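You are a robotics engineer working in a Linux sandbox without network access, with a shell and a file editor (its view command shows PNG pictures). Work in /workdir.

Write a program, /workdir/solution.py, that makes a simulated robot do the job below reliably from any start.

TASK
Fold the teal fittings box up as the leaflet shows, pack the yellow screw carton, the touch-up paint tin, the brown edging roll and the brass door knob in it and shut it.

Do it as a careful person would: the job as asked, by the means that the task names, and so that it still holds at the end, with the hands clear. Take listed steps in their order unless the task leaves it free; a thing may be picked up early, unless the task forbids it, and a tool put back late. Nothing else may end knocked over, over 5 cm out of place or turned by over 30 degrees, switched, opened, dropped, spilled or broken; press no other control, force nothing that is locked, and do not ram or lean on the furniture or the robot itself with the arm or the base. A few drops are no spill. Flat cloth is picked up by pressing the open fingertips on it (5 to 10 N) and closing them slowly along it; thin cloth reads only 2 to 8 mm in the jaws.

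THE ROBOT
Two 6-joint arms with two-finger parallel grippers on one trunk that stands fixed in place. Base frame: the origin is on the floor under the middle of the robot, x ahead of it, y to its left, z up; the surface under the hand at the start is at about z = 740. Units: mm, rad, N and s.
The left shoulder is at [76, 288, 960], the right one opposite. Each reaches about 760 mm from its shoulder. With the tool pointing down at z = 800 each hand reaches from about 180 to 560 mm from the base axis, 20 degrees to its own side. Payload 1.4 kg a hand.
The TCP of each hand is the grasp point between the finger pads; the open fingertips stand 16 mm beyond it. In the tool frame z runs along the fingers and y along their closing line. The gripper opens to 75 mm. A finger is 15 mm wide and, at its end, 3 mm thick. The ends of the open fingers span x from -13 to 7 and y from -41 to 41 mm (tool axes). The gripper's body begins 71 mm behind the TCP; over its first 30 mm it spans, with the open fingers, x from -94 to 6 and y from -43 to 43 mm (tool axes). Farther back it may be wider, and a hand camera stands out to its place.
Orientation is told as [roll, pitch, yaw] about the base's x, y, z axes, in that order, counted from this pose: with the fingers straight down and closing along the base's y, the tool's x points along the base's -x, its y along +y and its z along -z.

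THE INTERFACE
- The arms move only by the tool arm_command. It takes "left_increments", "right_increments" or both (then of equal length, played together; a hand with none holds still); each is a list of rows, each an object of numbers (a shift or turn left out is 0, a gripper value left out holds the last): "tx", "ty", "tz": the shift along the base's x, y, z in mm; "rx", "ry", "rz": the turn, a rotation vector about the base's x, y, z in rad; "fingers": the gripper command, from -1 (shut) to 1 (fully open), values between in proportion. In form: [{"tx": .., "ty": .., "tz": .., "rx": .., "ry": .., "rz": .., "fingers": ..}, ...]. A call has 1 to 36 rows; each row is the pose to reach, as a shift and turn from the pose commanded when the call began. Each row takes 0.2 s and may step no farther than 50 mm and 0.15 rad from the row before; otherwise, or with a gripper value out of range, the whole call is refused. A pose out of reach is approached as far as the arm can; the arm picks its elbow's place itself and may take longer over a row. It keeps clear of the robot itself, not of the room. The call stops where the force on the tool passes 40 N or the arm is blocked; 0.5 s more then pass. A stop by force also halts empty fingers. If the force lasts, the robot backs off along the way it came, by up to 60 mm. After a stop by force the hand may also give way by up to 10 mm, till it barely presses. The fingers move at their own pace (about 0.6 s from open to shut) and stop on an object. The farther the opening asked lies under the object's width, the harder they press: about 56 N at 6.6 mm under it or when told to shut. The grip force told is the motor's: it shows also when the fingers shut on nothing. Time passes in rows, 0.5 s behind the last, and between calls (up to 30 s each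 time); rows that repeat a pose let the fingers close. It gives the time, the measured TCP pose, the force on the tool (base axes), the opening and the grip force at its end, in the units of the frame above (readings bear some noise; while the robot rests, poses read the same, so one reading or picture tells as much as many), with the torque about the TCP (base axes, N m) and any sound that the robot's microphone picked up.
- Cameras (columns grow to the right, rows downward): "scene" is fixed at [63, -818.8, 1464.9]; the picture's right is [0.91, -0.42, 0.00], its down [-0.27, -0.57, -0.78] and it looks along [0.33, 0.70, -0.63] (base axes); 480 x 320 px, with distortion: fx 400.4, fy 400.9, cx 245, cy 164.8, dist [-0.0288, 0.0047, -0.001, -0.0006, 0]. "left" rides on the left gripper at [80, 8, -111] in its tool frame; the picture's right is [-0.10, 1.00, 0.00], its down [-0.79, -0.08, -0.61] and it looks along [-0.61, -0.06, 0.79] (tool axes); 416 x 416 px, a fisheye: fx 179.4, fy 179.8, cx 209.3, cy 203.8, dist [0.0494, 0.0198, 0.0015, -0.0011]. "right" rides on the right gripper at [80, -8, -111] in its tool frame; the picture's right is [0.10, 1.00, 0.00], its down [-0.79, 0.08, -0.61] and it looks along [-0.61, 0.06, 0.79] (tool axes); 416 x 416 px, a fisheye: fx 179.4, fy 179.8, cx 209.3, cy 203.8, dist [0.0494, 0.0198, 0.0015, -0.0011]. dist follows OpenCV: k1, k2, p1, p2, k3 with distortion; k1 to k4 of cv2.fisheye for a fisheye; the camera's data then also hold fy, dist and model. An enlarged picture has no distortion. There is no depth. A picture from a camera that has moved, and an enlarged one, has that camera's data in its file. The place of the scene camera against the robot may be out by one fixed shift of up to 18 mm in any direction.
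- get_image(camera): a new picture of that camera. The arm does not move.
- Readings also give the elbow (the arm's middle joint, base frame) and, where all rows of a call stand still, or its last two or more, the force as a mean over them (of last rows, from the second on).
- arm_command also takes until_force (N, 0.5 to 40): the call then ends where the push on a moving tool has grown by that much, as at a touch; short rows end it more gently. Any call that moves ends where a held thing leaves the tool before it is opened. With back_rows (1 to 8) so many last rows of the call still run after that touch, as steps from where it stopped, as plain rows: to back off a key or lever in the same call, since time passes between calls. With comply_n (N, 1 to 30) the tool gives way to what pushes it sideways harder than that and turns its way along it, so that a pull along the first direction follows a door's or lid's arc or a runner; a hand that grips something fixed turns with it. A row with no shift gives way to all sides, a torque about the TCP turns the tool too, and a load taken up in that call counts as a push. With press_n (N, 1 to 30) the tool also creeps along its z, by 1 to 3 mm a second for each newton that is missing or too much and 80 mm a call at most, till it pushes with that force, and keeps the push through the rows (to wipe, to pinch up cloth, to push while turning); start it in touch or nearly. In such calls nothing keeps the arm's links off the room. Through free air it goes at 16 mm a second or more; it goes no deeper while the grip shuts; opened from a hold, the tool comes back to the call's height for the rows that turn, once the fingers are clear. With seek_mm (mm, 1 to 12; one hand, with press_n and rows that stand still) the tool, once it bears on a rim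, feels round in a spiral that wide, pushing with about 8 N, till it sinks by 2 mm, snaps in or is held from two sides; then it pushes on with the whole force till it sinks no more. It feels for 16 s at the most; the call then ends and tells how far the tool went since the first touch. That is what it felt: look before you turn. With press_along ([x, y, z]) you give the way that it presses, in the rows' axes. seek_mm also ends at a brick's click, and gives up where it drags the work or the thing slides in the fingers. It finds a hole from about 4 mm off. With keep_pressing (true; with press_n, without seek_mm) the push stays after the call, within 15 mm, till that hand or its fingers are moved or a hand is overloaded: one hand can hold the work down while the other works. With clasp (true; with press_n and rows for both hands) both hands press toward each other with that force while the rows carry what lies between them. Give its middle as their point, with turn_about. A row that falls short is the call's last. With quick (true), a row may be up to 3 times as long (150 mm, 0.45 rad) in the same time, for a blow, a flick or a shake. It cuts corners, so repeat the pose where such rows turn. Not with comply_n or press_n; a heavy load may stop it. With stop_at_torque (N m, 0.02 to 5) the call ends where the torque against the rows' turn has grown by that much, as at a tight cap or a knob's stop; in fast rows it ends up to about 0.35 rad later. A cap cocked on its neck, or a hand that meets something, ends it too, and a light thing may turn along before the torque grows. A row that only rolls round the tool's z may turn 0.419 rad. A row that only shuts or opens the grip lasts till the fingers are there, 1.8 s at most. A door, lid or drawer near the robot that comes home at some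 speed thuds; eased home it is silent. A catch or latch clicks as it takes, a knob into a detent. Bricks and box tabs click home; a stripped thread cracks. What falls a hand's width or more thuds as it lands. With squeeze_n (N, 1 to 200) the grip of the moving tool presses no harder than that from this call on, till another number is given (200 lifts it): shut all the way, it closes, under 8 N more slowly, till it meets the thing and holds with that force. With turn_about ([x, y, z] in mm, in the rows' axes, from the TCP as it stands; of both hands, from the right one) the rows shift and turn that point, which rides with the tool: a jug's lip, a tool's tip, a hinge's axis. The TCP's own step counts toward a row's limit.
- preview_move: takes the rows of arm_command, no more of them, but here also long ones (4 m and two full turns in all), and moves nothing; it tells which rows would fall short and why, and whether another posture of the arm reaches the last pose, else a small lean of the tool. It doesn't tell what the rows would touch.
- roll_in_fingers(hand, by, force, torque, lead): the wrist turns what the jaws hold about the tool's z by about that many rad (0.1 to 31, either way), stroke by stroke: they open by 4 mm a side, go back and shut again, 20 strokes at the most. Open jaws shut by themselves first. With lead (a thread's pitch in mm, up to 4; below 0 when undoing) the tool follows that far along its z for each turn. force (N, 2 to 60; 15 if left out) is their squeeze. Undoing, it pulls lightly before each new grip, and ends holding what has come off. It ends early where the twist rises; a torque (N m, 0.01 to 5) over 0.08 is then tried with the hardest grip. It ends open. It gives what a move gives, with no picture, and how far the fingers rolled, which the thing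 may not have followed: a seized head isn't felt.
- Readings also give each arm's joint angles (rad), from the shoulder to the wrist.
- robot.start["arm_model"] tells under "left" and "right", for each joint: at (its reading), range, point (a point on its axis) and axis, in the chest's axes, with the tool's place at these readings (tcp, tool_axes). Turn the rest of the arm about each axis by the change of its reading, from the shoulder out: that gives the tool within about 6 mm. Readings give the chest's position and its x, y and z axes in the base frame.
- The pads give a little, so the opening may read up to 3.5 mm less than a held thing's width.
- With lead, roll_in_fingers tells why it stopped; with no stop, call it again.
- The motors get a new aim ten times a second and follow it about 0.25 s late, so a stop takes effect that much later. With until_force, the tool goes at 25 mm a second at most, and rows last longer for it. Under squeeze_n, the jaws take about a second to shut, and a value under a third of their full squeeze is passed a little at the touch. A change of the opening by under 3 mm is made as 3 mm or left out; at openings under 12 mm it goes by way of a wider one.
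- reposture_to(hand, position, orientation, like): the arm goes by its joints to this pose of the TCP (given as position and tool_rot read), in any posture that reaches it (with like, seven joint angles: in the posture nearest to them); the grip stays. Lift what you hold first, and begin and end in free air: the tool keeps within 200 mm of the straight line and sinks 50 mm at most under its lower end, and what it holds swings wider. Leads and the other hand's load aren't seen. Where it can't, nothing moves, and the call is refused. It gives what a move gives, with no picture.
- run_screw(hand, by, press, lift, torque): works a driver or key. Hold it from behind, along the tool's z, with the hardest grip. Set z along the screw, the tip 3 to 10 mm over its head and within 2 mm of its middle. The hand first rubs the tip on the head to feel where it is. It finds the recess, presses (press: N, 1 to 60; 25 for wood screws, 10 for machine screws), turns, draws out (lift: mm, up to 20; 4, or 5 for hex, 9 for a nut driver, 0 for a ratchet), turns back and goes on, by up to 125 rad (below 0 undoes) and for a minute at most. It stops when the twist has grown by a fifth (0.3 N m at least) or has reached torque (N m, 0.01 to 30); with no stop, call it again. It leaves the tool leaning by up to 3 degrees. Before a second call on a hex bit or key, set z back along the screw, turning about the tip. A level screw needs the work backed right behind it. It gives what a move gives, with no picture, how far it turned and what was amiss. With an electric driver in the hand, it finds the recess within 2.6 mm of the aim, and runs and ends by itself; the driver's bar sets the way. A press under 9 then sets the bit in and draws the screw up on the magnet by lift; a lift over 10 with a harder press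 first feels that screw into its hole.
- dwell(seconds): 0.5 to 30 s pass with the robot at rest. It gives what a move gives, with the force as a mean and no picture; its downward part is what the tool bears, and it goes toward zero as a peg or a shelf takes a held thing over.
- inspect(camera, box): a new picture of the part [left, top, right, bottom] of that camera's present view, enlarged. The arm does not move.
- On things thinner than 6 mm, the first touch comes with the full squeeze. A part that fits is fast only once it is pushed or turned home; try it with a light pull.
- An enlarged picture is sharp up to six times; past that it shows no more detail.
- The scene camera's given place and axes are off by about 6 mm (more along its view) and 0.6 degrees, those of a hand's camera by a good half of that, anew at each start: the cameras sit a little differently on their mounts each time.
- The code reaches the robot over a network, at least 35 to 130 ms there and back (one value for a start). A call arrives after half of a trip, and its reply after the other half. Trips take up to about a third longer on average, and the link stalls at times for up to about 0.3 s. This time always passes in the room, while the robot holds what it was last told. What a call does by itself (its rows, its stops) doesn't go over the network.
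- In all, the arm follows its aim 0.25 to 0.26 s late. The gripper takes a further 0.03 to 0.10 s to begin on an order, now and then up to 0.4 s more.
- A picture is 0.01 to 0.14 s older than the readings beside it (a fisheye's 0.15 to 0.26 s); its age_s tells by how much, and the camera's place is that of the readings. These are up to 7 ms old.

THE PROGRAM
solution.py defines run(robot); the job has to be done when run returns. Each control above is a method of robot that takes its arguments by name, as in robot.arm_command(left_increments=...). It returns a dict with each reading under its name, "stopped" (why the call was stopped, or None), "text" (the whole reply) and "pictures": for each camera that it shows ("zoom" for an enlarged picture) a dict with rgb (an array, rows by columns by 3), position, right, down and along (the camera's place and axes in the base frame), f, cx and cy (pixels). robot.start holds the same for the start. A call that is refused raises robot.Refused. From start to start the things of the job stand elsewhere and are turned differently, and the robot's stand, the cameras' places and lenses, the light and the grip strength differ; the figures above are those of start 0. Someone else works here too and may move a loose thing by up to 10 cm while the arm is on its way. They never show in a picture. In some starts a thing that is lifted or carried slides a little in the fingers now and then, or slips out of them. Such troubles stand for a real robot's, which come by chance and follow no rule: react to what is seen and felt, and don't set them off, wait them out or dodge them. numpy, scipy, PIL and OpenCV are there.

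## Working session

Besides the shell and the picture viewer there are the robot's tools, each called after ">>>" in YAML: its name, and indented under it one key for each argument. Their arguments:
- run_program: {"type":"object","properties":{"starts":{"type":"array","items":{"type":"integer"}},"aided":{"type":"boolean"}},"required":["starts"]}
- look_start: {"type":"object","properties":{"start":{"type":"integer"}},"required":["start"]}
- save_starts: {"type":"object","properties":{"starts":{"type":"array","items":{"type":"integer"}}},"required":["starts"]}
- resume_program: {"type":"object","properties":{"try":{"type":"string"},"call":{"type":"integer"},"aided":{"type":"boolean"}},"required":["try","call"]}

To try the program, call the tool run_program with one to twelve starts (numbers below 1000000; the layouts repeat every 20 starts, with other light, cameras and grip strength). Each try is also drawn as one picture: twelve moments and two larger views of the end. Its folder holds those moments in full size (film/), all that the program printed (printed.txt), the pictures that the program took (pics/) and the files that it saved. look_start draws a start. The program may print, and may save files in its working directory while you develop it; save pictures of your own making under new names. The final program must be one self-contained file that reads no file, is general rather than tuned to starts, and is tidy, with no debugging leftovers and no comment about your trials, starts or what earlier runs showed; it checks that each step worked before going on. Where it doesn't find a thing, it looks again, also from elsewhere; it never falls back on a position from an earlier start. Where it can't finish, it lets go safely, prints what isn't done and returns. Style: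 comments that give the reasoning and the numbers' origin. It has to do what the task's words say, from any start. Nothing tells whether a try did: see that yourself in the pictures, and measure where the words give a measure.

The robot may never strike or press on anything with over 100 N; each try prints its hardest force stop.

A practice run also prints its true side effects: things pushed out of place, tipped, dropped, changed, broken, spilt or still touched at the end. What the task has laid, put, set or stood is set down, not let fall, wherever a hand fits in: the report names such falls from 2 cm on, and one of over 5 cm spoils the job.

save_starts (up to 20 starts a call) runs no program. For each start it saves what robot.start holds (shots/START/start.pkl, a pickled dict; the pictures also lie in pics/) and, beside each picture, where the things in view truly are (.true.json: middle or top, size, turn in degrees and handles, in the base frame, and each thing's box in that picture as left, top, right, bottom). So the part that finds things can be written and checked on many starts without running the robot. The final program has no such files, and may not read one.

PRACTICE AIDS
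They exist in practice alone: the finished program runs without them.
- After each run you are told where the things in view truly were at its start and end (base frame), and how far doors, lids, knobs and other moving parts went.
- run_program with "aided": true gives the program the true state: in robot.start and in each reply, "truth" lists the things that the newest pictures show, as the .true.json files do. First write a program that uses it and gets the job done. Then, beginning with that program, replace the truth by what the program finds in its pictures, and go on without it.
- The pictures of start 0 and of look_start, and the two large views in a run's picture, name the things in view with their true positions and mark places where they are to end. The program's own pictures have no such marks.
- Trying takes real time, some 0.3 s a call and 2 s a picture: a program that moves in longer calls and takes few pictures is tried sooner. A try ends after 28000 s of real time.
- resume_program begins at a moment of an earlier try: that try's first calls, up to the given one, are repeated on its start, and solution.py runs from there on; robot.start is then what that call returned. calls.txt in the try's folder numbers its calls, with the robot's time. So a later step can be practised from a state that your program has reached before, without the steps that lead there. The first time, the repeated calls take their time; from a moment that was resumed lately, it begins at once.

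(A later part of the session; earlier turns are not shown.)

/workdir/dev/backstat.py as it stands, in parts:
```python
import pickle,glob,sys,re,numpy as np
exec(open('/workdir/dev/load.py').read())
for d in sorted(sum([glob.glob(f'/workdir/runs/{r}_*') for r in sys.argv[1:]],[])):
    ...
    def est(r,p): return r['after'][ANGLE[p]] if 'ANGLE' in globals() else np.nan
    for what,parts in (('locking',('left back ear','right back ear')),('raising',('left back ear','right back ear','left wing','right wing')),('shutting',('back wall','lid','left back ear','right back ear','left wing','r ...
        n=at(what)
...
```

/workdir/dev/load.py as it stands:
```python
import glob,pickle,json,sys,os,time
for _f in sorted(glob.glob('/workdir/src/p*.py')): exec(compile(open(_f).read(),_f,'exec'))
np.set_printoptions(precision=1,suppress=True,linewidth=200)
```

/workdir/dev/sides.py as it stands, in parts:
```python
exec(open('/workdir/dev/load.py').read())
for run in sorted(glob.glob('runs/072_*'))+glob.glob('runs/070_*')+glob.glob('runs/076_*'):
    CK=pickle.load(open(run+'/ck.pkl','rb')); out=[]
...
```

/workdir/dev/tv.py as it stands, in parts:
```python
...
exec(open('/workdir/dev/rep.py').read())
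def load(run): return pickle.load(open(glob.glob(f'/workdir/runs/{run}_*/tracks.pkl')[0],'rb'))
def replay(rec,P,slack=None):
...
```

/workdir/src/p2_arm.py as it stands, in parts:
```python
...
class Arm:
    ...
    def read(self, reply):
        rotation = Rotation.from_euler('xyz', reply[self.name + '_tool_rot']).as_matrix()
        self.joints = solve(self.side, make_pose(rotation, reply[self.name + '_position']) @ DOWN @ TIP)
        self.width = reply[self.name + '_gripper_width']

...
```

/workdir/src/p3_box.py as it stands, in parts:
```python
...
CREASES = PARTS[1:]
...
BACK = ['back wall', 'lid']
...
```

```bash
cd /workdir; cat > dev/lockstat.py <<'E'
import glob,sys,re
for d in sorted(sum([glob.glob(f'/workdir/runs/{r}_*') for r in sys.argv[1:]],[])):
    out=[];cur=None
    for l in open(d+'/full.txt'):
        if '-- locking' in l: out.append('\n    #')
        m=re.match(r'(\d+) (roll_front|lock_front)\S* r (\S+) lag (\S+) F (\S+) w(\S+)(.*)',l)
        if m:
            z=int(m[3].split(',')[2])+int(m[4].split(',')[2]); a=re.findall(r'[fwi][wt](-?\d+)',m[7])
            out.append(f"{m[2][0]}z{z}w{float(m[6]):.0f}"+(f"({'/'.join(a[1:])})" if float(m[6])<19 else ''))
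        if 'click' in l and '!!' in l: out.append('CLICK')
        if 'TROUBLE locking' in l: out.append('TROUBLE:'+l.split('wall ',1)[1][:50].strip())
    print(d[-12:],' '.join(out).replace('\n    # \n','\n'))
E
python3 dev/lockstat.py 072 077 | cut -c1-330; sed -n '300,351p' runs/077_start153/full.txt | grep -v ' l 3[4-6],2[4-6]' | cut -c1-140
```

```text
072_start120 
    # rz39w0() rz58w49 rz54w46 rz49w46 rz40w46 rz18w42 rz18w16(75/91) rz18w16(75/92) rz18w21 rz19w9(69/110) lz19w15(89/90) CLICK lz89w30
072_start123 
    # rz39w0() rz59w49 rz53w46 rz50w46 rz40w46 rz16w43 rz14w15(72/99) rz13w15(72/99) rz14w9(70/109) lz14w15(89/89) CLICK lz84w30
072_start124 
    # rz47w0() rz63w49 rz57w46 rz55w46 rz54w46 rz54w46 rz46w46 rz15w46 rz9w16(73/96) rz10w12(70/104) rz11w18(70/105) rz13w9(69/110) lz14w15(89/89) CLICK lz86w30
072_start126 
    # rz41w0() rz60w50 rz54w46 rz50w46 rz40w46 rz17w44 rz12w13(69/104) rz12w14(71/102) rz12w14(71/102) rz12w9(69/110) lz13w15(70/108) lz13w10(69/109) lz13w9(72/107) CLICK lz13w16(85/93) lz86w30
072_start127 
    # rz40w0() rz60w49 rz56w46 rz55w46 rz53w46 rz49w46 rz27w46 rz24w18(85/76) rz24w18(85/78) rz24w23 rz26w15(77/88) rz26w21 rz28w11(68/107) lz27w14(88/90) CLICK lz99w30
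072_start128 
    # 
    # rz56w0() rz60w49 rz58w46 rz56w46 rz55w46 rz54w46 rz31w46 rz8w37 rz9w14(70/103) rz8w14(70/103) rz9w9(71/109) lz10w15(89/89) CLICK lz76w30
072_start131 
    # rz36w0() rz61w49 rz54w46 rz47w46 rz39w46 rz17w41 rz13w15(67/105) rz13w15(66/105) rz13w9(67/112) lz14w15(70/105) lz14w9(69/110) lz14w9(69/110) CLICK lz14w15(80/98) lz87w30
072_start134 
072_start135 
    # rz38w0() rz62w49 rz58w46 rz56w46 rz55w46 rz53w46 rz25w46 rz23w17(77/88) rz24w16(76/91) rz24w21 rz25w9(69/110) lz25w15(89/89) CLICK lz97w30
072_start136 
    # rz39w0() rz61w49 rz58w46 rz56w46 rz55w46 rz54w46 rz38w46 rz8w41 rz8w16(72/100) rz8w14(70/104) rz9w9(70/109) lz9w15(90/89) CLICK lz77w30
072_start137 
    # rz32w0() rz58w49 rz55w46 rz53w46 rz47w47 rz30w47 rz6w37 rz9w15(69/108) rz8w15(69/108) rz8w9(70/109) lz8w15(89/89) CLICK lz74w30
072_start139 
077_start141 
    # TROUBLE:the right fingers read 0.0 mm, not a card 
    # rz42w0() rz59w49 rz56w46 rz54w46 rz51w46 rz31w46 rz7w37 rz7w15(69/108) rz7w15(69/108) rz7w9(70/109) lz7w15(89/89) CLICK lz72w30
077_start142 
    # rz37w0() rz59w49 rz58w49 rz55w49 rz53w49 rz51w49 rz22w46 rz21w16(74/92) rz22w14(71/99) rz23w19(71/93) rz23w9(69/110) lz23w15(70/108) lz23w10(69/108) lz23w15(70/107) lz23w10(69/108) lz23w15(70/107) lz23w11(70/107) lz23w15(70/106) lz23w9(69/110) lz23w15(88/90) CLICK lz93w30
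077_start144 
    # rz50w0() rz59w49 rz54w46 rz52w46 rz40w46 rz20w42 rz21w17(78/86) rz21w17(78/87) rz21w22 rz23w14(72/97) rz21w19 rz23w9(69/110) lz22w15(89/89) CLICK lz92w30
077_start145 
    # rz35w0() rz58w49 rz56w46 rz55w46 rz53w46 rz47w46 rz18w46 rz15w14(70/101) rz15w13(70/103) rz16w8(71/109) lz16w14(90/89) CLICK lz86w30
077_start147 
    # rz39w0() rz62w49 rz59w46 rz57w46 rz56w46 rz55w46 rz54w46 rz53w46 rz51w46 rz15w46 rz8w14(70/103) rz8w14(70/103) rz9w9(70/109) lz9w15(88/91) CLICK lz82w30
077_start149 
    # rz47w0() rz60w49 rz56w46 rz54w46 rz52w46 rz38w46 rz11w40 rz8w15(70/102) rz8w15(71/102) rz8w9(70/109) lz9w14(89/89) CLICK lz80w30
077_start150 
    # rz49w0() rz61w50 rz58w46 rz56w46 rz55w46 rz51w46 rz26w46 rz24w19(85/75) rz25w18(85/78) rz25w24 rz26w15(76/90) rz26w21 rz27w13(72/98) rz27w19(72/90) rz27w9(69/111) lz27w14(89/89) CLICK lz97w30
077_start152 
    # rz39w0() rz60w49 rz56w46 rz54w46 rz53w46 rz51w46 rz23w46 rz19w16(74/93) rz20w14(72/99) rz19w19(73/91) rz21w9(69/110) lz21w15(90/89) CLICK lz94w30
077_start153 
    # rz39w0() rz67w49 rz59w46 rz58w46 rz57w46 rz56w46 rz56w46 rz55w46 rz54w46 rz54w46 rz53w46 rz52w46 rz50w46 rz46w46 rz32w29 rz34w17(96/59) rz35w17(97/59) rz40w22 rz42w13(96/60) rz43w19(90/47) rz44w12(96/60) rz45w18(88/46) rz46w11(97/59) rz47w17(89/46) rz47w11(97/60) lz51w16(95/33) lz53w9(84/34) lz54w9(82/34) lz54w15(94/33) lz
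    # rz47w40 rz47w40 rz41w46 rz27w43 rz26w18(86/75) rz27w17(86/76) rz28w23 rz28w16(83/79) rz30w22 rz30w15(81/83) rz30w20 rz31w14(78/86) rz30w20 rz31w14(76/90) lz32w15(72/100) lz32w11(71/102) lz32w15(72/101) lz32w11(71/101) lz33w15(72/100) lz33w12(72/100) lz33w15(73/98) lz32w12(72/99) lz32w15(73/98) lz98w30 
    # TROUBLE:the box has moved 
    # rz47w40 rz53w40 rz51w47 rz48w47 rz48w47 rz46w47 rz47w44 rz46w44 rz45w44 rz45w44 rz45w44 rz43w44 rz42w44 rz6w44 TROUBLE:stopped in row 1 (right hand): the force on the to 
    # rz46w40 rz46w40 rz39w43 rz23w40 rz18w16(74/94) rz19w15(73/97) rz19w20 rz20w9(70/109) lz20w15(90/88) CLICK lz91w30
077_start154 
    # rz42w0() rz59w49 rz57w46 rz55w46 rz54w46 rz52w46 rz51w46 rz49w46 rz9w46 rz5w16(73/97) rz6w9(71/108) CLICK lz6w15(88/90) lz77w30
077_start158 
    # rz37w0() rz61w50 rz55w46 rz53w46 rz50w46 rz33w47 rz6w38 rz7w15(69/108) rz6w15(69/108) rz7w9(69/110) lz7w15(89/89) CLICK lz74w30
077_start159 
    # rz39w0() rz58w49 rz54w46 rz52w46 rz49w46 rz24w46 rz22w25 rz22w18(80/83) rz23w17(81/84) rz23w20 rz25w14(72/97) rz24w18(78/84) rz26w11(68/105) rz24w16(74/92) rz25w9(69/110) lz25w15(90/88) CLICK lz94w30
309 roll_front<lock_front<form_front r -72,-67,51 lag 2,-2,-8 F -4,0,-1 w18.7 fw89.0 wt90.9 iw47.0
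310 roll_front<lock_front<form_front r -72,-66,53 lag 1,-2,-9 F 3,-2,-3 w12.0 fw90.4 wt96.6 iw60.1
311 roll_front<lock_front<form_front r -72,-66,51 lag 2,-2,-6 F -4,-0,0 w17.8 fw89.2 wt88.6 iw46.7
312 roll_front<lock_front<form_front r -72,-66,52 lag 1,-3,-6 F 7,-2,-5 w11.3 fw90.3 wt97.0 iw59.6
313 roll_front<lock_front<form_front r -72,-66,52 lag 0,-2,-5 F -6,1,-0 w16.8 fw87.4 wt89.5 iw46.4
314 roll_front<lock_front<form_front r -73,-66,52 lag 0,-4,-5 F 2,-1,-3 w10.8 fw89.6 wt97.3 iw60.2
316 travel<travel<hover l -71,69,80 lag -0,5,-5 F 1,-1,3 w0.0 fw89.6 wt97.3 iw60.2
318 see glance<hover<press OK 74,1 at 463,29,39 by 4,-1,1 err 6,-7,0 wt 55/97.3* iw 122/60.2*
319 press<lock_front<form_front l -72,68,62 lag -0,1,-2 F 0,-1,2 w0.0 fw89.5 wt97.3 iw60.2
320 settle<press<lock_front l -72,68,61 lag -1,1,-0 F -1,2,-2 w0.0 fw89.5 wt97.3 iw60.2
321 press<lock_front<form_front l -70,68,54 lag -2,4,-6 F 1,1,25 w0.0 fw89.5 wt96.9 iw60.8
322 lock_front<form_front<stepped l -70,68,54 lag -3,4,-6 F 1,0,25 w0.0 fw88.2 wt95.8 iw33.6
322 lock_front<form_front<stepped r -76,-62,52 lag -0,-3,-1 F 3,-1,-1 w15.6 fw88.2 wt95.8 iw33.6
323 lock_front<form_front<stepped l -70,68,54 lag -3,0,-3 F -1,2,11 w0.0 fw87.4 wt93.5 iw33.6
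324 lock_front<form_front<stepped l -70,68,54 lag -6,-3,-0 F 1,-0,-0 w0.0 fw86.8 wt84.4 iw34.2
324 lock_front<form_front<stepped r -76,-62,52 lag 0,-3,1 F -0,0,3 w8.9 fw86.8 wt84.4 iw34.2
324 !! lock_front<form_front<stepped ['stopped in row 3 (right hand): the held thing left the tool; the comma']
324 ['stopped in row 3 (right hand): the held thing left the tool; the commanded pose is now the measured one']
325 lock_front<form_front<stepped l -70,68,54 lag -4,-1,-2 F 1,-2,10 w0.0 fw86.8 wt82.9 iw34.2
325 lock_front<form_front<stepped r -76,-62,52 lag -1,-3,2 F 2,-1,0 w9.1 fw86.8 wt82.9 iw34.2
326 lock_front<form_front<stepped l -70,68,54 lag -4,2,-6 F 0,0,25 w0.0 fw87.4 wt93.7 iw33.1
327 lock_front<form_front<stepped l -70,68,54 lag -4,2,-7 F -1,2,25 w0.0 fw87.5 wt94.3 iw33.0
327 lock_front<form_front<stepped r -76,-62,52 lag -1,-3,2 F 2,-1,-1 w14.9 fw87.5 wt94.3 iw33.0
328 lock_front<form_front<stepped l -70,68,54 lag -4,-2,-3 F 1,1,11 w0.0 fw87.5 wt94.0 iw33.0
329 lock_front<form_front<stepped l -70,68,54 lag -4,-2,-3 F -1,0,10 w0.0 fw87.4 wt93.7 iw33.0
329 lock_front<form_front<stepped r -76,-62,52 lag -1,-3,2 F -0,-1,0 w9.8 fw87.4 wt93.7 iw33.0
330 lock_front<form_front<stepped l -70,68,54 lag -5,2,-6 F 1,-1,25 w0.0 fw87.5 wt94.4 iw33.0
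331 lock_front<form_front<stepped l -70,68,54 lag -4,2,-6 F -0,0,24 w0.0 fw87.5 wt94.8 iw33.0
331 lock_front<form_front<stepped r -76,-62,52 lag -1,-2,2 F 3,-1,-0 w14.9 fw87.5 wt94.8 iw33.0
332 lock_front<form_front<stepped l -70,68,54 lag -4,-2,-3 F 0,-0,10 w0.0 fw87.5 wt93.5 iw33.0
333 lock_front<form_front<stepped l -70,68,54 lag -4,-2,-3 F 0,-1,10 w0.0 fw87.4 wt93.4 iw33.0
333 lock_front<form_front<stepped r -76,-62,52 lag -2,-3,1 F 5,-0,-0 w9.6 fw87.4 wt93.4 iw33.0
334 lock_front<form_front<stepped l -71,68,54 lag -4,2,-7 F -0,2,25 w0.0 fw87.5 wt94.3 iw33.0
335 lock_front<form_front<stepped l -71,68,54 lag -4,2,-7 F -0,2,25 w0.0 fw87.5 wt94.8 iw33.0
335 lock_front<form_front<stepped r -76,-62,52 lag -2,-3,1 F 1,0,-0 w14.6 fw87.5 wt94.8 iw33.0
336 lock_front<form_front<stepped l -71,68,54 lag -3,-2,-3 F -2,1,11 w0.0 fw87.5 wt93.5 iw33.0
337 lock_front<form_front<stepped l -71,68,54 lag -3,-2,-3 F -2,2,11 w0.0 fw87.5 wt93.3 iw33.0
337 lock_front<form_front<stepped r -76,-62,52 lag -2,-3,1 F 0,0,-1 w9.4 fw87.5 wt93.3 iw33.0
338 lock_front<form_front<stepped l -70,68,54 lag -3,2,-7 F -1,2,25 w0.0 fw87.5 wt94.8 iw33.0
339 lock_front<form_front<stepped l -70,68,54 lag -3,2,-7 F 0,1,25 w0.0 fw87.6 wt95.3 iw33.0
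339 lock_front<form_front<stepped r -76,-62,52 lag -2,-3,1 F 0,1,0 w15.4 fw87.6 wt95.3 iw33.0
340 lock_front<form_front<stepped l -70,68,54 lag -3,2,-7 F -1,3,26 w0.0 fw87.7 wt95.9 iw33.0
340 lock_front<form_front<stepped r -76,-62,122 lag -2,-3,-3 F 4,-0,-2 w30.5 fw87.7 wt95.9 iw33.0
341 lift_off<lock_front<form_front l -74,70,117 lag -1,3,-4 F -1,0,-2 w0.0 fw52.4 wt56.6 iw33.3
344 see look<lock_front<form_front OK 527,0 at 465,34,37 by 2,5,-2 err 4,-9,-1 fw 52/52.4 wt 34/56.6* iw 60/33.3*
344 -- locking the front wall 616.7
```

```bash
cd /workdir; for r in 077_start153 077_start154 077_start147 077_start142 077_start152 077_start141 072_start123; do echo $r; awk '/-- locking/{f=1} f' runs/$r/full.txt | grep -E 'roll_front<lock_front<form_front r|see glance<hover<roll_front|see look<curl' | head -19 | awk '{ if ($0 ~ /w[0-3][0-9]?\.[0-9] fw/ && NR>5) c++; if (c<2) print}' | sed 's/roll_front<lock_front<form_front//' | cut -c1-120; done
```

```text
077_start153
281 see look<curl_front<form_front OK 391,3 at 460,29,38 by 6,3,1 err 5,-8,-1 fw 17/18.6 wt 10/10.1 iw 18/14.4
289 see glance<hover<roll_front OK 174,7 at 460,30,38 by 0,2,0 err 5,-7,-1
290  r -180,-61,41 lag -2,1,-2 F 0,-1,2 w0.0 
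291  r -66,-65,61 lag -19,0,6 F -1,-1,8 w49.4 fw91.6 wt34.8 iw28.0
292  r -65,-66,50 lag -15,1,9 F -3,1,9 w46.3 fw91.5 wt57.1 iw28.0
293  r -65,-66,50 lag -15,1,8 F -0,-0,11 w46.3 fw91.5 wt57.7 iw28.8
294  r -65,-66,50 lag -15,1,7 F -1,0,13 w46.3 fw91.5 wt58.7 iw29.6
295  r -65,-66,50 lag -15,0,6 F -4,1,14 w46.3 fw91.4 wt59.3 iw29.9
296  r -65,-66,50 lag -15,0,6 F -8,2,16 w46.3 fw91.4 wt59.8 iw29.9
297  r -65,-66,50 lag -15,0,5 F -1,0,18 w46.1 fw91.4 wt60.4 iw29.9
298  r -65,-66,49 lag -16,0,5 F -2,1,20 w46.1 fw91.3 wt61.1 iw29.9
299  r -65,-66,49 lag -16,0,5 F -7,1,21 w46.1 fw91.3 wt62.1 iw29.9
300  r -65,-66,48 lag -16,0,5 F -1,-1,24 w46.1 fw91.2 wt63.1 iw29.9
301  r -65,-66,47 lag -16,-0,5 F -8,2,27 w46.1 fw91.1 wt64.2 iw29.9
302  r -65,-66,46 lag -17,-0,4 F -4,1,26 w46.1 fw91.0 wt65.2 iw30.1
303  r -65,-66,45 lag -19,0,1 F -5,2,28 w46.1 fw91.1 wt66.5 iw30.2
304  r -70,-66,51 lag 6,-1,-19 F -0,1,-0 w28.8 fw90.5 wt97.2 iw38.7
077_start154
313 see look<curl_front<form_front OK 379,5 at 461,30,38 by 5,3,1 err -4,-7,-1 fw 21/21.0 wt 8/8.5 iw 13/11.2
321 see glance<hover<roll_front OK 169,4 at 460,30,39 by -0,0,0 err -5,-6,-0
322  r -180,-61,42 lag -2,1,-0 F -1,-1,2 w0.0 
323  r -65,-65,61 lag -5,-1,-2 F 6,-1,5 w49.4 fw91.5 wt56.9 iw25.5
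324  r -65,-66,50 lag -4,-0,7 F -6,2,7 w46.2 fw91.4 wt57.5 iw27.8
325  r -65,-66,50 lag -4,0,5 F 3,-0,10 w46.2 fw91.4 wt57.4 iw31.2
326  r -65,-66,49 lag -4,0,5 F -2,1,10 w46.2 fw91.3 wt57.3 iw32.6
327  r -65,-66,48 lag -5,-0,4 F -6,2,12 w46.2 fw91.3 wt56.9 iw35.3
328  r -65,-66,46 lag -5,-0,5 F 1,0,15 w46.2 fw91.2 wt55.4 iw40.3
329  r -65,-66,45 lag -5,-0,4 F -2,0,16 w46.2 fw91.1 wt51.9 iw49.9
330  r -65,-66,42 lag -13,1,-33 F 0,0,6 w46.4 fw88.7 wt96.4 iw62.6
331  r -71,-66,9 lag 1,-2,-4 F -4,1,2 w16.4 fw89.0 wt73.9 iw97.2
332  r -73,-66,9 lag -1,-2,-3 F 4,0,-4 w9.0 fw89.9 wt71.2 iw108.9
077_start147
285 see look<curl_front<form_front OK 401,8 at 449,66,39 by 5,4,1 err -5,3,1 fw 15/18.0 wt 19/10.4 iw 10/14.5
302 see glance<hover<roll_front OK 172,0 at 426,36,38 by 1,3,-0 err -5,3,0 wt 22/10.3*
303  r -179,-61,42 lag -2,1,-3 F -1,0,2 w0.0 
304  r -65,-65,61 lag -7,-1,1 F 2,-0,6 w48.9 fw91.7 wt48.8 iw31.2
305  r -65,-66,50 lag -6,1,9 F -2,1,9 w45.8 fw91.6 wt50.0 iw34.5
306  r -65,-66,50 lag -5,1,7 F -0,0,11 w45.8 fw91.6 wt50.5 iw39.1
307  r -65,-66,50 lag -5,1,6 F 3,0,14 w45.8 fw91.5 wt50.9 iw41.4
308  r -65,-66,50 lag -6,1,5 F 1,0,16 w45.6 fw91.4 wt51.0 iw43.9
309  r -65,-66,49 lag -6,1,5 F -3,2,16 w45.8 fw91.4 wt51.2 iw45.0
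310  r -65,-66,48 lag -6,1,5 F 1,1,17 w45.8 fw91.3 wt49.9 iw49.6
311  r -65,-66,47 lag -7,1,4 F 0,1,20 w45.8 fw91.2 wt47.5 iw56.9
312  r -65,-66,45 lag -14,-0,-30 F 3,0,6 w46.1 fw88.6 wt89.0 iw72.2
313  r -71,-66,15 lag 1,-3,-7 F -0,1,0 w13.9 fw89.4 wt70.6 iw103.7
077_start142
310 see look<curl_front<form_front OK 365,6 at 412,70,46 by 5,5,1 err -7,4,1 fw 17/19.5 wt 11/10.2 iw 16/14.9
319 see glance<hover<roll_front OK 175,0 at 413,68,46 by -2,8,-1 err -6,3,1
320  r -180,-61,40 lag -1,0,-3 F -1,-1,2 w0.0 
321  r -65,-64,61 lag -3,-0,-2 F 8,-2,4 w48.6 fw91.2 wt55.7 iw34.9
322  r -65,-66,50 lag -3,2,8 F -3,-0,8 w48.6 fw91.2 wt56.2 iw35.8
323  r -65,-66,50 lag -4,1,5 F 2,0,10 w48.6 fw91.2 wt53.2 iw44.1
324  r -65,-66,49 lag -4,1,4 F 2,-2,12 w48.6 fw91.1 wt51.9 iw49.1
325  r -65,-66,47 lag -5,1,4 F -1,0,12 w48.6 fw91.0 wt49.8 iw55.8
326  r -65,-66,45 lag -7,-0,-23 F 2,-0,5 w45.8 fw87.7 wt84.7 iw61.6
327  r -71,-66,22 lag 0,-1,-1 F -1,-0,2 w16.1 fw90.5 wt74.8 iw92.9
077_start152
286 see look<curl_front<form_front OK 379,41 at 462,35,38 by 5,4,1 err 3,-4,0 fw 18/20.1 wt 9/9.3 iw 14/11.9
296 see glance<hover<roll_front OK 166,2 at 462,36,39 by 0,2,-0 err 4,-3,1
297  r -180,-61,41 lag -2,1,-2 F -0,-1,3 w0.0 
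298  r -65,-65,62 lag -5,-2,-2 F 9,-1,5 w49.3 fw91.1 wt58.3 iw27.0
299  r -65,-66,50 lag -4,-0,6 F -0,1,6 w46.2 fw91.0 wt61.7 iw29.7
300  r -65,-66,50 lag -4,-0,4 F -7,2,9 w46.2 fw91.0 wt61.2 iw33.5
301  r -65,-66,48 lag -4,-1,5 F 3,-1,12 w46.2 fw91.0 wt60.9 iw36.9
302  r -65,-66,47 lag -5,-1,4 F -3,1,12 w46.2 fw90.9 wt59.4 iw44.2
303  r -65,-66,45 lag -6,-2,-22 F -1,2,5 w46.5 fw88.3 wt96.7 iw47.2
304  r -70,-66,23 lag 3,-3,-4 F 3,-2,3 w16.1 fw90.3 wt74.4 iw93.9
077_start141
325 see look<curl_front<form_front OK 451,6 at 470,38,40 by 0,3,1 err 5,20,3 fw 19/23.1 wt 3/9.3 iw 27/11.7*
333 see glance<hover<roll_front OK 166,8 at 470,38,40 by 0,0,0 err 6,20,3 iw 27/11.7*
334  r -176,-61,46 lag -2,-0,-4 F -1,-1,2 w0.0 
335  r -65,-64,61 lag -1,-1,-2 F 8,-1,4 w49.1 fw91.0 wt62.0 iw27.4
336  r -65,-66,50 lag -1,1,6 F 0,0,8 w45.9 fw90.9 wt62.9 iw30.5
337  r -65,-66,50 lag -1,1,4 F 4,-2,10 w45.9 fw90.9 wt61.8 iw36.4
338  r -65,-66,48 lag -1,0,3 F 2,1,10 w45.9 fw90.8 wt60.6 iw43.7
339  r -65,-66,46 lag -4,1,-15 F -3,1,5 w46.2 fw88.0 wt95.4 iw42.4
340  r -66,-66,25 lag 5,-2,-18 F 3,-0,6 w37.3 fw88.3 wt97.0 iw48.5
072_start123
293 see look<curl_front<form_front OK 391,7 at 450,66,39 by 3,6,2 err 5,-9,-2 fw 18/18.9 wt 10/11.1 iw 17/14.4
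302 see glance<hover<roll_front OK 175,2 at 450,68,39 by 1,3,-0 err 6,-7,-2
303  r -179,-61,42 lag -4,0,-3 F -1,-1,2 w0.0 
304  r -65,-65,62 lag -0,-1,-3 F 11,-1,4 w49.1 fw90.9 wt57.9 iw31.5
305  r -65,-66,50 lag 1,-0,3 F 1,0,6 w46.0 fw90.9 wt63.0 iw31.5
306  r -65,-66,47 lag 0,-1,3 F 2,2,10 w46.0 fw90.9 wt62.6 iw36.1
307  r -65,-66,45 lag -4,-0,-5 F -8,1,6 w46.0 fw90.6 wt71.7 iw49.9
308  r -66,-66,33 lag -1,-1,-17 F 2,0,5 w43.3 fw88.3 wt96.6 iw47.7
309  r -71,-66,16 lag -1,-2,-2 F -0,0,0 w15.2 fw89.2 wt72.6 iw99.6
```

```bash
cd /workdir; python3 - <<'E'
import pickle,glob
exec(open('dev/load.py').read())
for d in sorted(glob.glob('runs/072_*')+glob.glob('runs/077_*')):
    T,P=pickle.load(open(d+'/tracks.pkl','rb')); r=T[-1]
    i,j=(3+CREASES.index(p) for p in BACK)
    if r['truth']['lid']>80: print(d[-8:],'%.1f %.1f = %.1f'%(r['after'][i],r['after'][j],r['after'][i]+r['after'][j]),'truth %.1f'%(r['truth']['back wall']+r['truth']['lid']), r['n'])
E
grep -n "back_angles\|BACK_LIFT\|fold_plan" src/*.py; python3 dev/tv.py 077_start141 641 2>&1 | tail -3; sed -n 1,12p dev/tv.py | grep load
```

```text
start120 89.5 89.0 = 178.5 truth 182.2 606
start123 88.9 89.6 = 178.5 truth 181.4 581
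start124 90.5 88.0 = 178.5 truth 182.7 622
start126 87.5 90.2 = 177.6 truth 177.8 593
start127 89.6 88.9 = 178.4 truth 180.3 632
start128 93.0 85.9 = 178.9 truth 182.6 614
start131 90.1 88.4 = 178.4 truth 182.6 606
start135 91.4 87.2 = 178.7 truth 182.6 556
start136 89.3 89.1 = 178.4 truth 182.6 626
start137 90.7 87.8 = 178.6 truth 182.2 582
start141 85.3 91.1 = 176.4 truth 176.1 641
start142 87.2 89.8 = 177.0 truth 176.8 659
start144 89.5 89.0 = 178.4 truth 182.0 587
start145 90.8 87.8 = 178.6 truth 182.6 611
start147 92.3 86.4 = 178.7 truth 182.6 616
start149 92.9 85.9 = 178.9 truth 182.4 589
start150 92.3 86.6 = 178.9 truth 182.6 598
start152 89.2 89.3 = 178.5 truth 182.6 591
start154 89.6 88.6 = 178.2 truth 182.6 618
start158 90.0 88.5 = 178.5 truth 182.6 614
start159 87.3 91.0 = 178.3 truth 180.4 595
src/p7_moves.py:46:def fold_plan(part, angle, flip, tilt, along):
src/p7_moves.py:65:        radius, way_in, (start, top, _) = fold_plan(part, angles[part], flip, tilt, along)
src/p7_moves.py:193:def back_angles(total):
src/p7_moves.py:197:BACK_LIFT = 75
src/p7_moves.py:202:    return face_grip('left wing', {**angles, **back_angles(total)}, angles['left wing'], 20, flip, tilt)
src/p7_moves.py:208:        poses = back_grip(angles, np.linspace(0, BACK_LIFT, 4), flip, tilt)
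src/p8_job.py:201:        self.hover(arm, fold_plan(part, self.box.angles[part], *choice)[1][0], GRIP_GAP)
src/p8_job.py:202:        radius, way_in, (start, top, end) = fold_plan(part, self.box.angles[part], *choice)
src/p8_job.py:380:        self.crease(arm, lambda total: back_grip(self.box.angles, total, *choice), self.total(BACK), BACK_LIFT, 35, HOLD_SECONDS)
    def load(run): return pickle.load(open(glob.glob(f'/workdir/runs/{run}_*/tracks.pkl')[0],'rb'))
                                           ~~~~~~~~~~~~~~~~~~~~~~~~~~~~~~~~~~~~~~~~~~~~~~^^^
IndexError: list index out of range
def load(run): return pickle.load(open(glob.glob(f'/workdir/runs/{run}_*/tracks.pkl')[0],'rb'))
```

```bash
cd /workdir; cp -r src /tmp/src_077; sed -i "s#def load(run): return pickle.load(open(glob.glob(f'/workdir/runs/{run}_\*/tracks.pkl')\[0\],'rb'))#def load(run): return pickle.load(open(glob.glob(f'/workdir/runs/{run}*/tracks.pkl')[0],'rb'))#" dev/tv.py; cat dev/ed.py; cat src/p1_base.py | sed -n 1,113p
```

```text
def sub(p,*pairs):
    p='/workdir/'+p; s=open(p).read()
    for a,b in zip(pairs[::2],pairs[1::2]):
        assert s.count(a)==1,(p,a,s.count(a))
        s=s.replace(a,b)
    open(p,'w').write(s)
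"""Fold a mailer box from its flat blank, pack four things in it and shut it.

The arms are soft and read their pose a few degrees wrong, so one Kalman filter
tracks the box, each of its creases and the errors of the arms and cameras from
the card's edges in the pictures.  Every move is written in the box's own frame;
a clearance test picks the hand and the lean for it, or has the box moved first.
Every step is looked at afterwards and done again if it did not take.

Units: mm, N, s and degrees (joints: rad).  Poses are 4 x 4 matrices; a hand's
pose is that of the point between its fingertips.
"""
import itertools
import re
from collections import namedtuple
from functools import partial

import cv2
import numpy as np
from scipy.ndimage import distance_transform_edt, gaussian_filter1d, map_coordinates
from scipy.spatial.transform import Rotation

TABLE = 740.0
LEFT, RIGHT = 1, -1
SIDE_NAME = {LEFT: 'left', RIGHT: 'right'}


class Trouble(Exception):
    """A step went wrong; back off, look again and have another go, but not by the barred (side, pose)."""

    def __init__(self, what, barred=()):
        super().__init__(what)
        self.barred = barred


class GiveUp(Exception):
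    """A step keeps going wrong."""


# ---------------------------------------------------------------- geometry

def rot(axis, degrees):
    """Turn about x, y or z (axis 0, 1, 2); an array of angles gives a stack."""
    angle = np.radians(degrees)
    pose = np.zeros(np.shape(angle) + (4, 4)) + np.eye(4)
    i, j = (axis + 1) % 3, (axis + 2) % 3
    pose[..., i, i] = pose[..., j, j] = np.cos(angle)
    pose[..., j, i] = np.sin(angle)
    pose[..., i, j] = -np.sin(angle)
    return pose


def shift(x, y, z):
    offset = np.stack(np.broadcast_arrays(x, y, z), -1)
    pose = np.zeros(offset.shape[:-1] + (4, 4)) + np.eye(4)
    pose[..., :3, 3] = offset
    return pose


def make_pose(rotation, position):
    pose = shift(*position)
    pose[:3, :3] = rotation
    return pose


def apply(pose, points):
    """Points (n, 3) through a pose, or through each of a stack of poses."""
    return np.asarray(points, float) @ np.swapaxes(pose[..., :3, :3], -1, -2) + (
        pose[..., None, :3, 3] if np.ndim(points) > 1 else pose[..., :3, 3])


def norm(vectors):
    return np.linalg.norm(vectors, axis=-1)


def unit(vectors):
    return vectors / (norm(vectors)[..., None] + 1e-9)


def difference(start, end):
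    """Shift and rotation vector, both in the base's axes, from one pose to another."""
    return end[:3, 3] - start[:3, 3], Rotation.from_matrix(end[:3, :3] @ start[:3, :3].T).as_rotvec()


def blend(start, end, part):
    slide, turn = difference(start, end)
    return make_pose(Rotation.from_rotvec(turn * part).as_matrix() @ start[:3, :3], start[:3, 3] + slide * part)


def sweep(start, end, step):
    """Values, or rows of values, from start to end, whose sum changes by no more than a step."""
    return np.linspace(start, end, int(abs(np.sum(end - start)) / step) + 2)


def sind(degrees):
    return np.sin(np.radians(degrees))


def cosd(degrees):
    return np.cos(np.radians(degrees))


DOWN = rot(1, 180)
TIP = shift(0, 0, 16)                       # the fingertips, from the TCP
TCP = np.linalg.inv(TIP)


def pointing(heading=0, tilt=0, roll=0):
    """Fingers down, their sloped edge facing the heading and the camera behind.

    The tips lean toward the heading by tilt and to its left by roll."""
    return rot(2, heading) @ rot(0, roll) @ rot(1, -np.asarray(tilt)) @ DOWN
```

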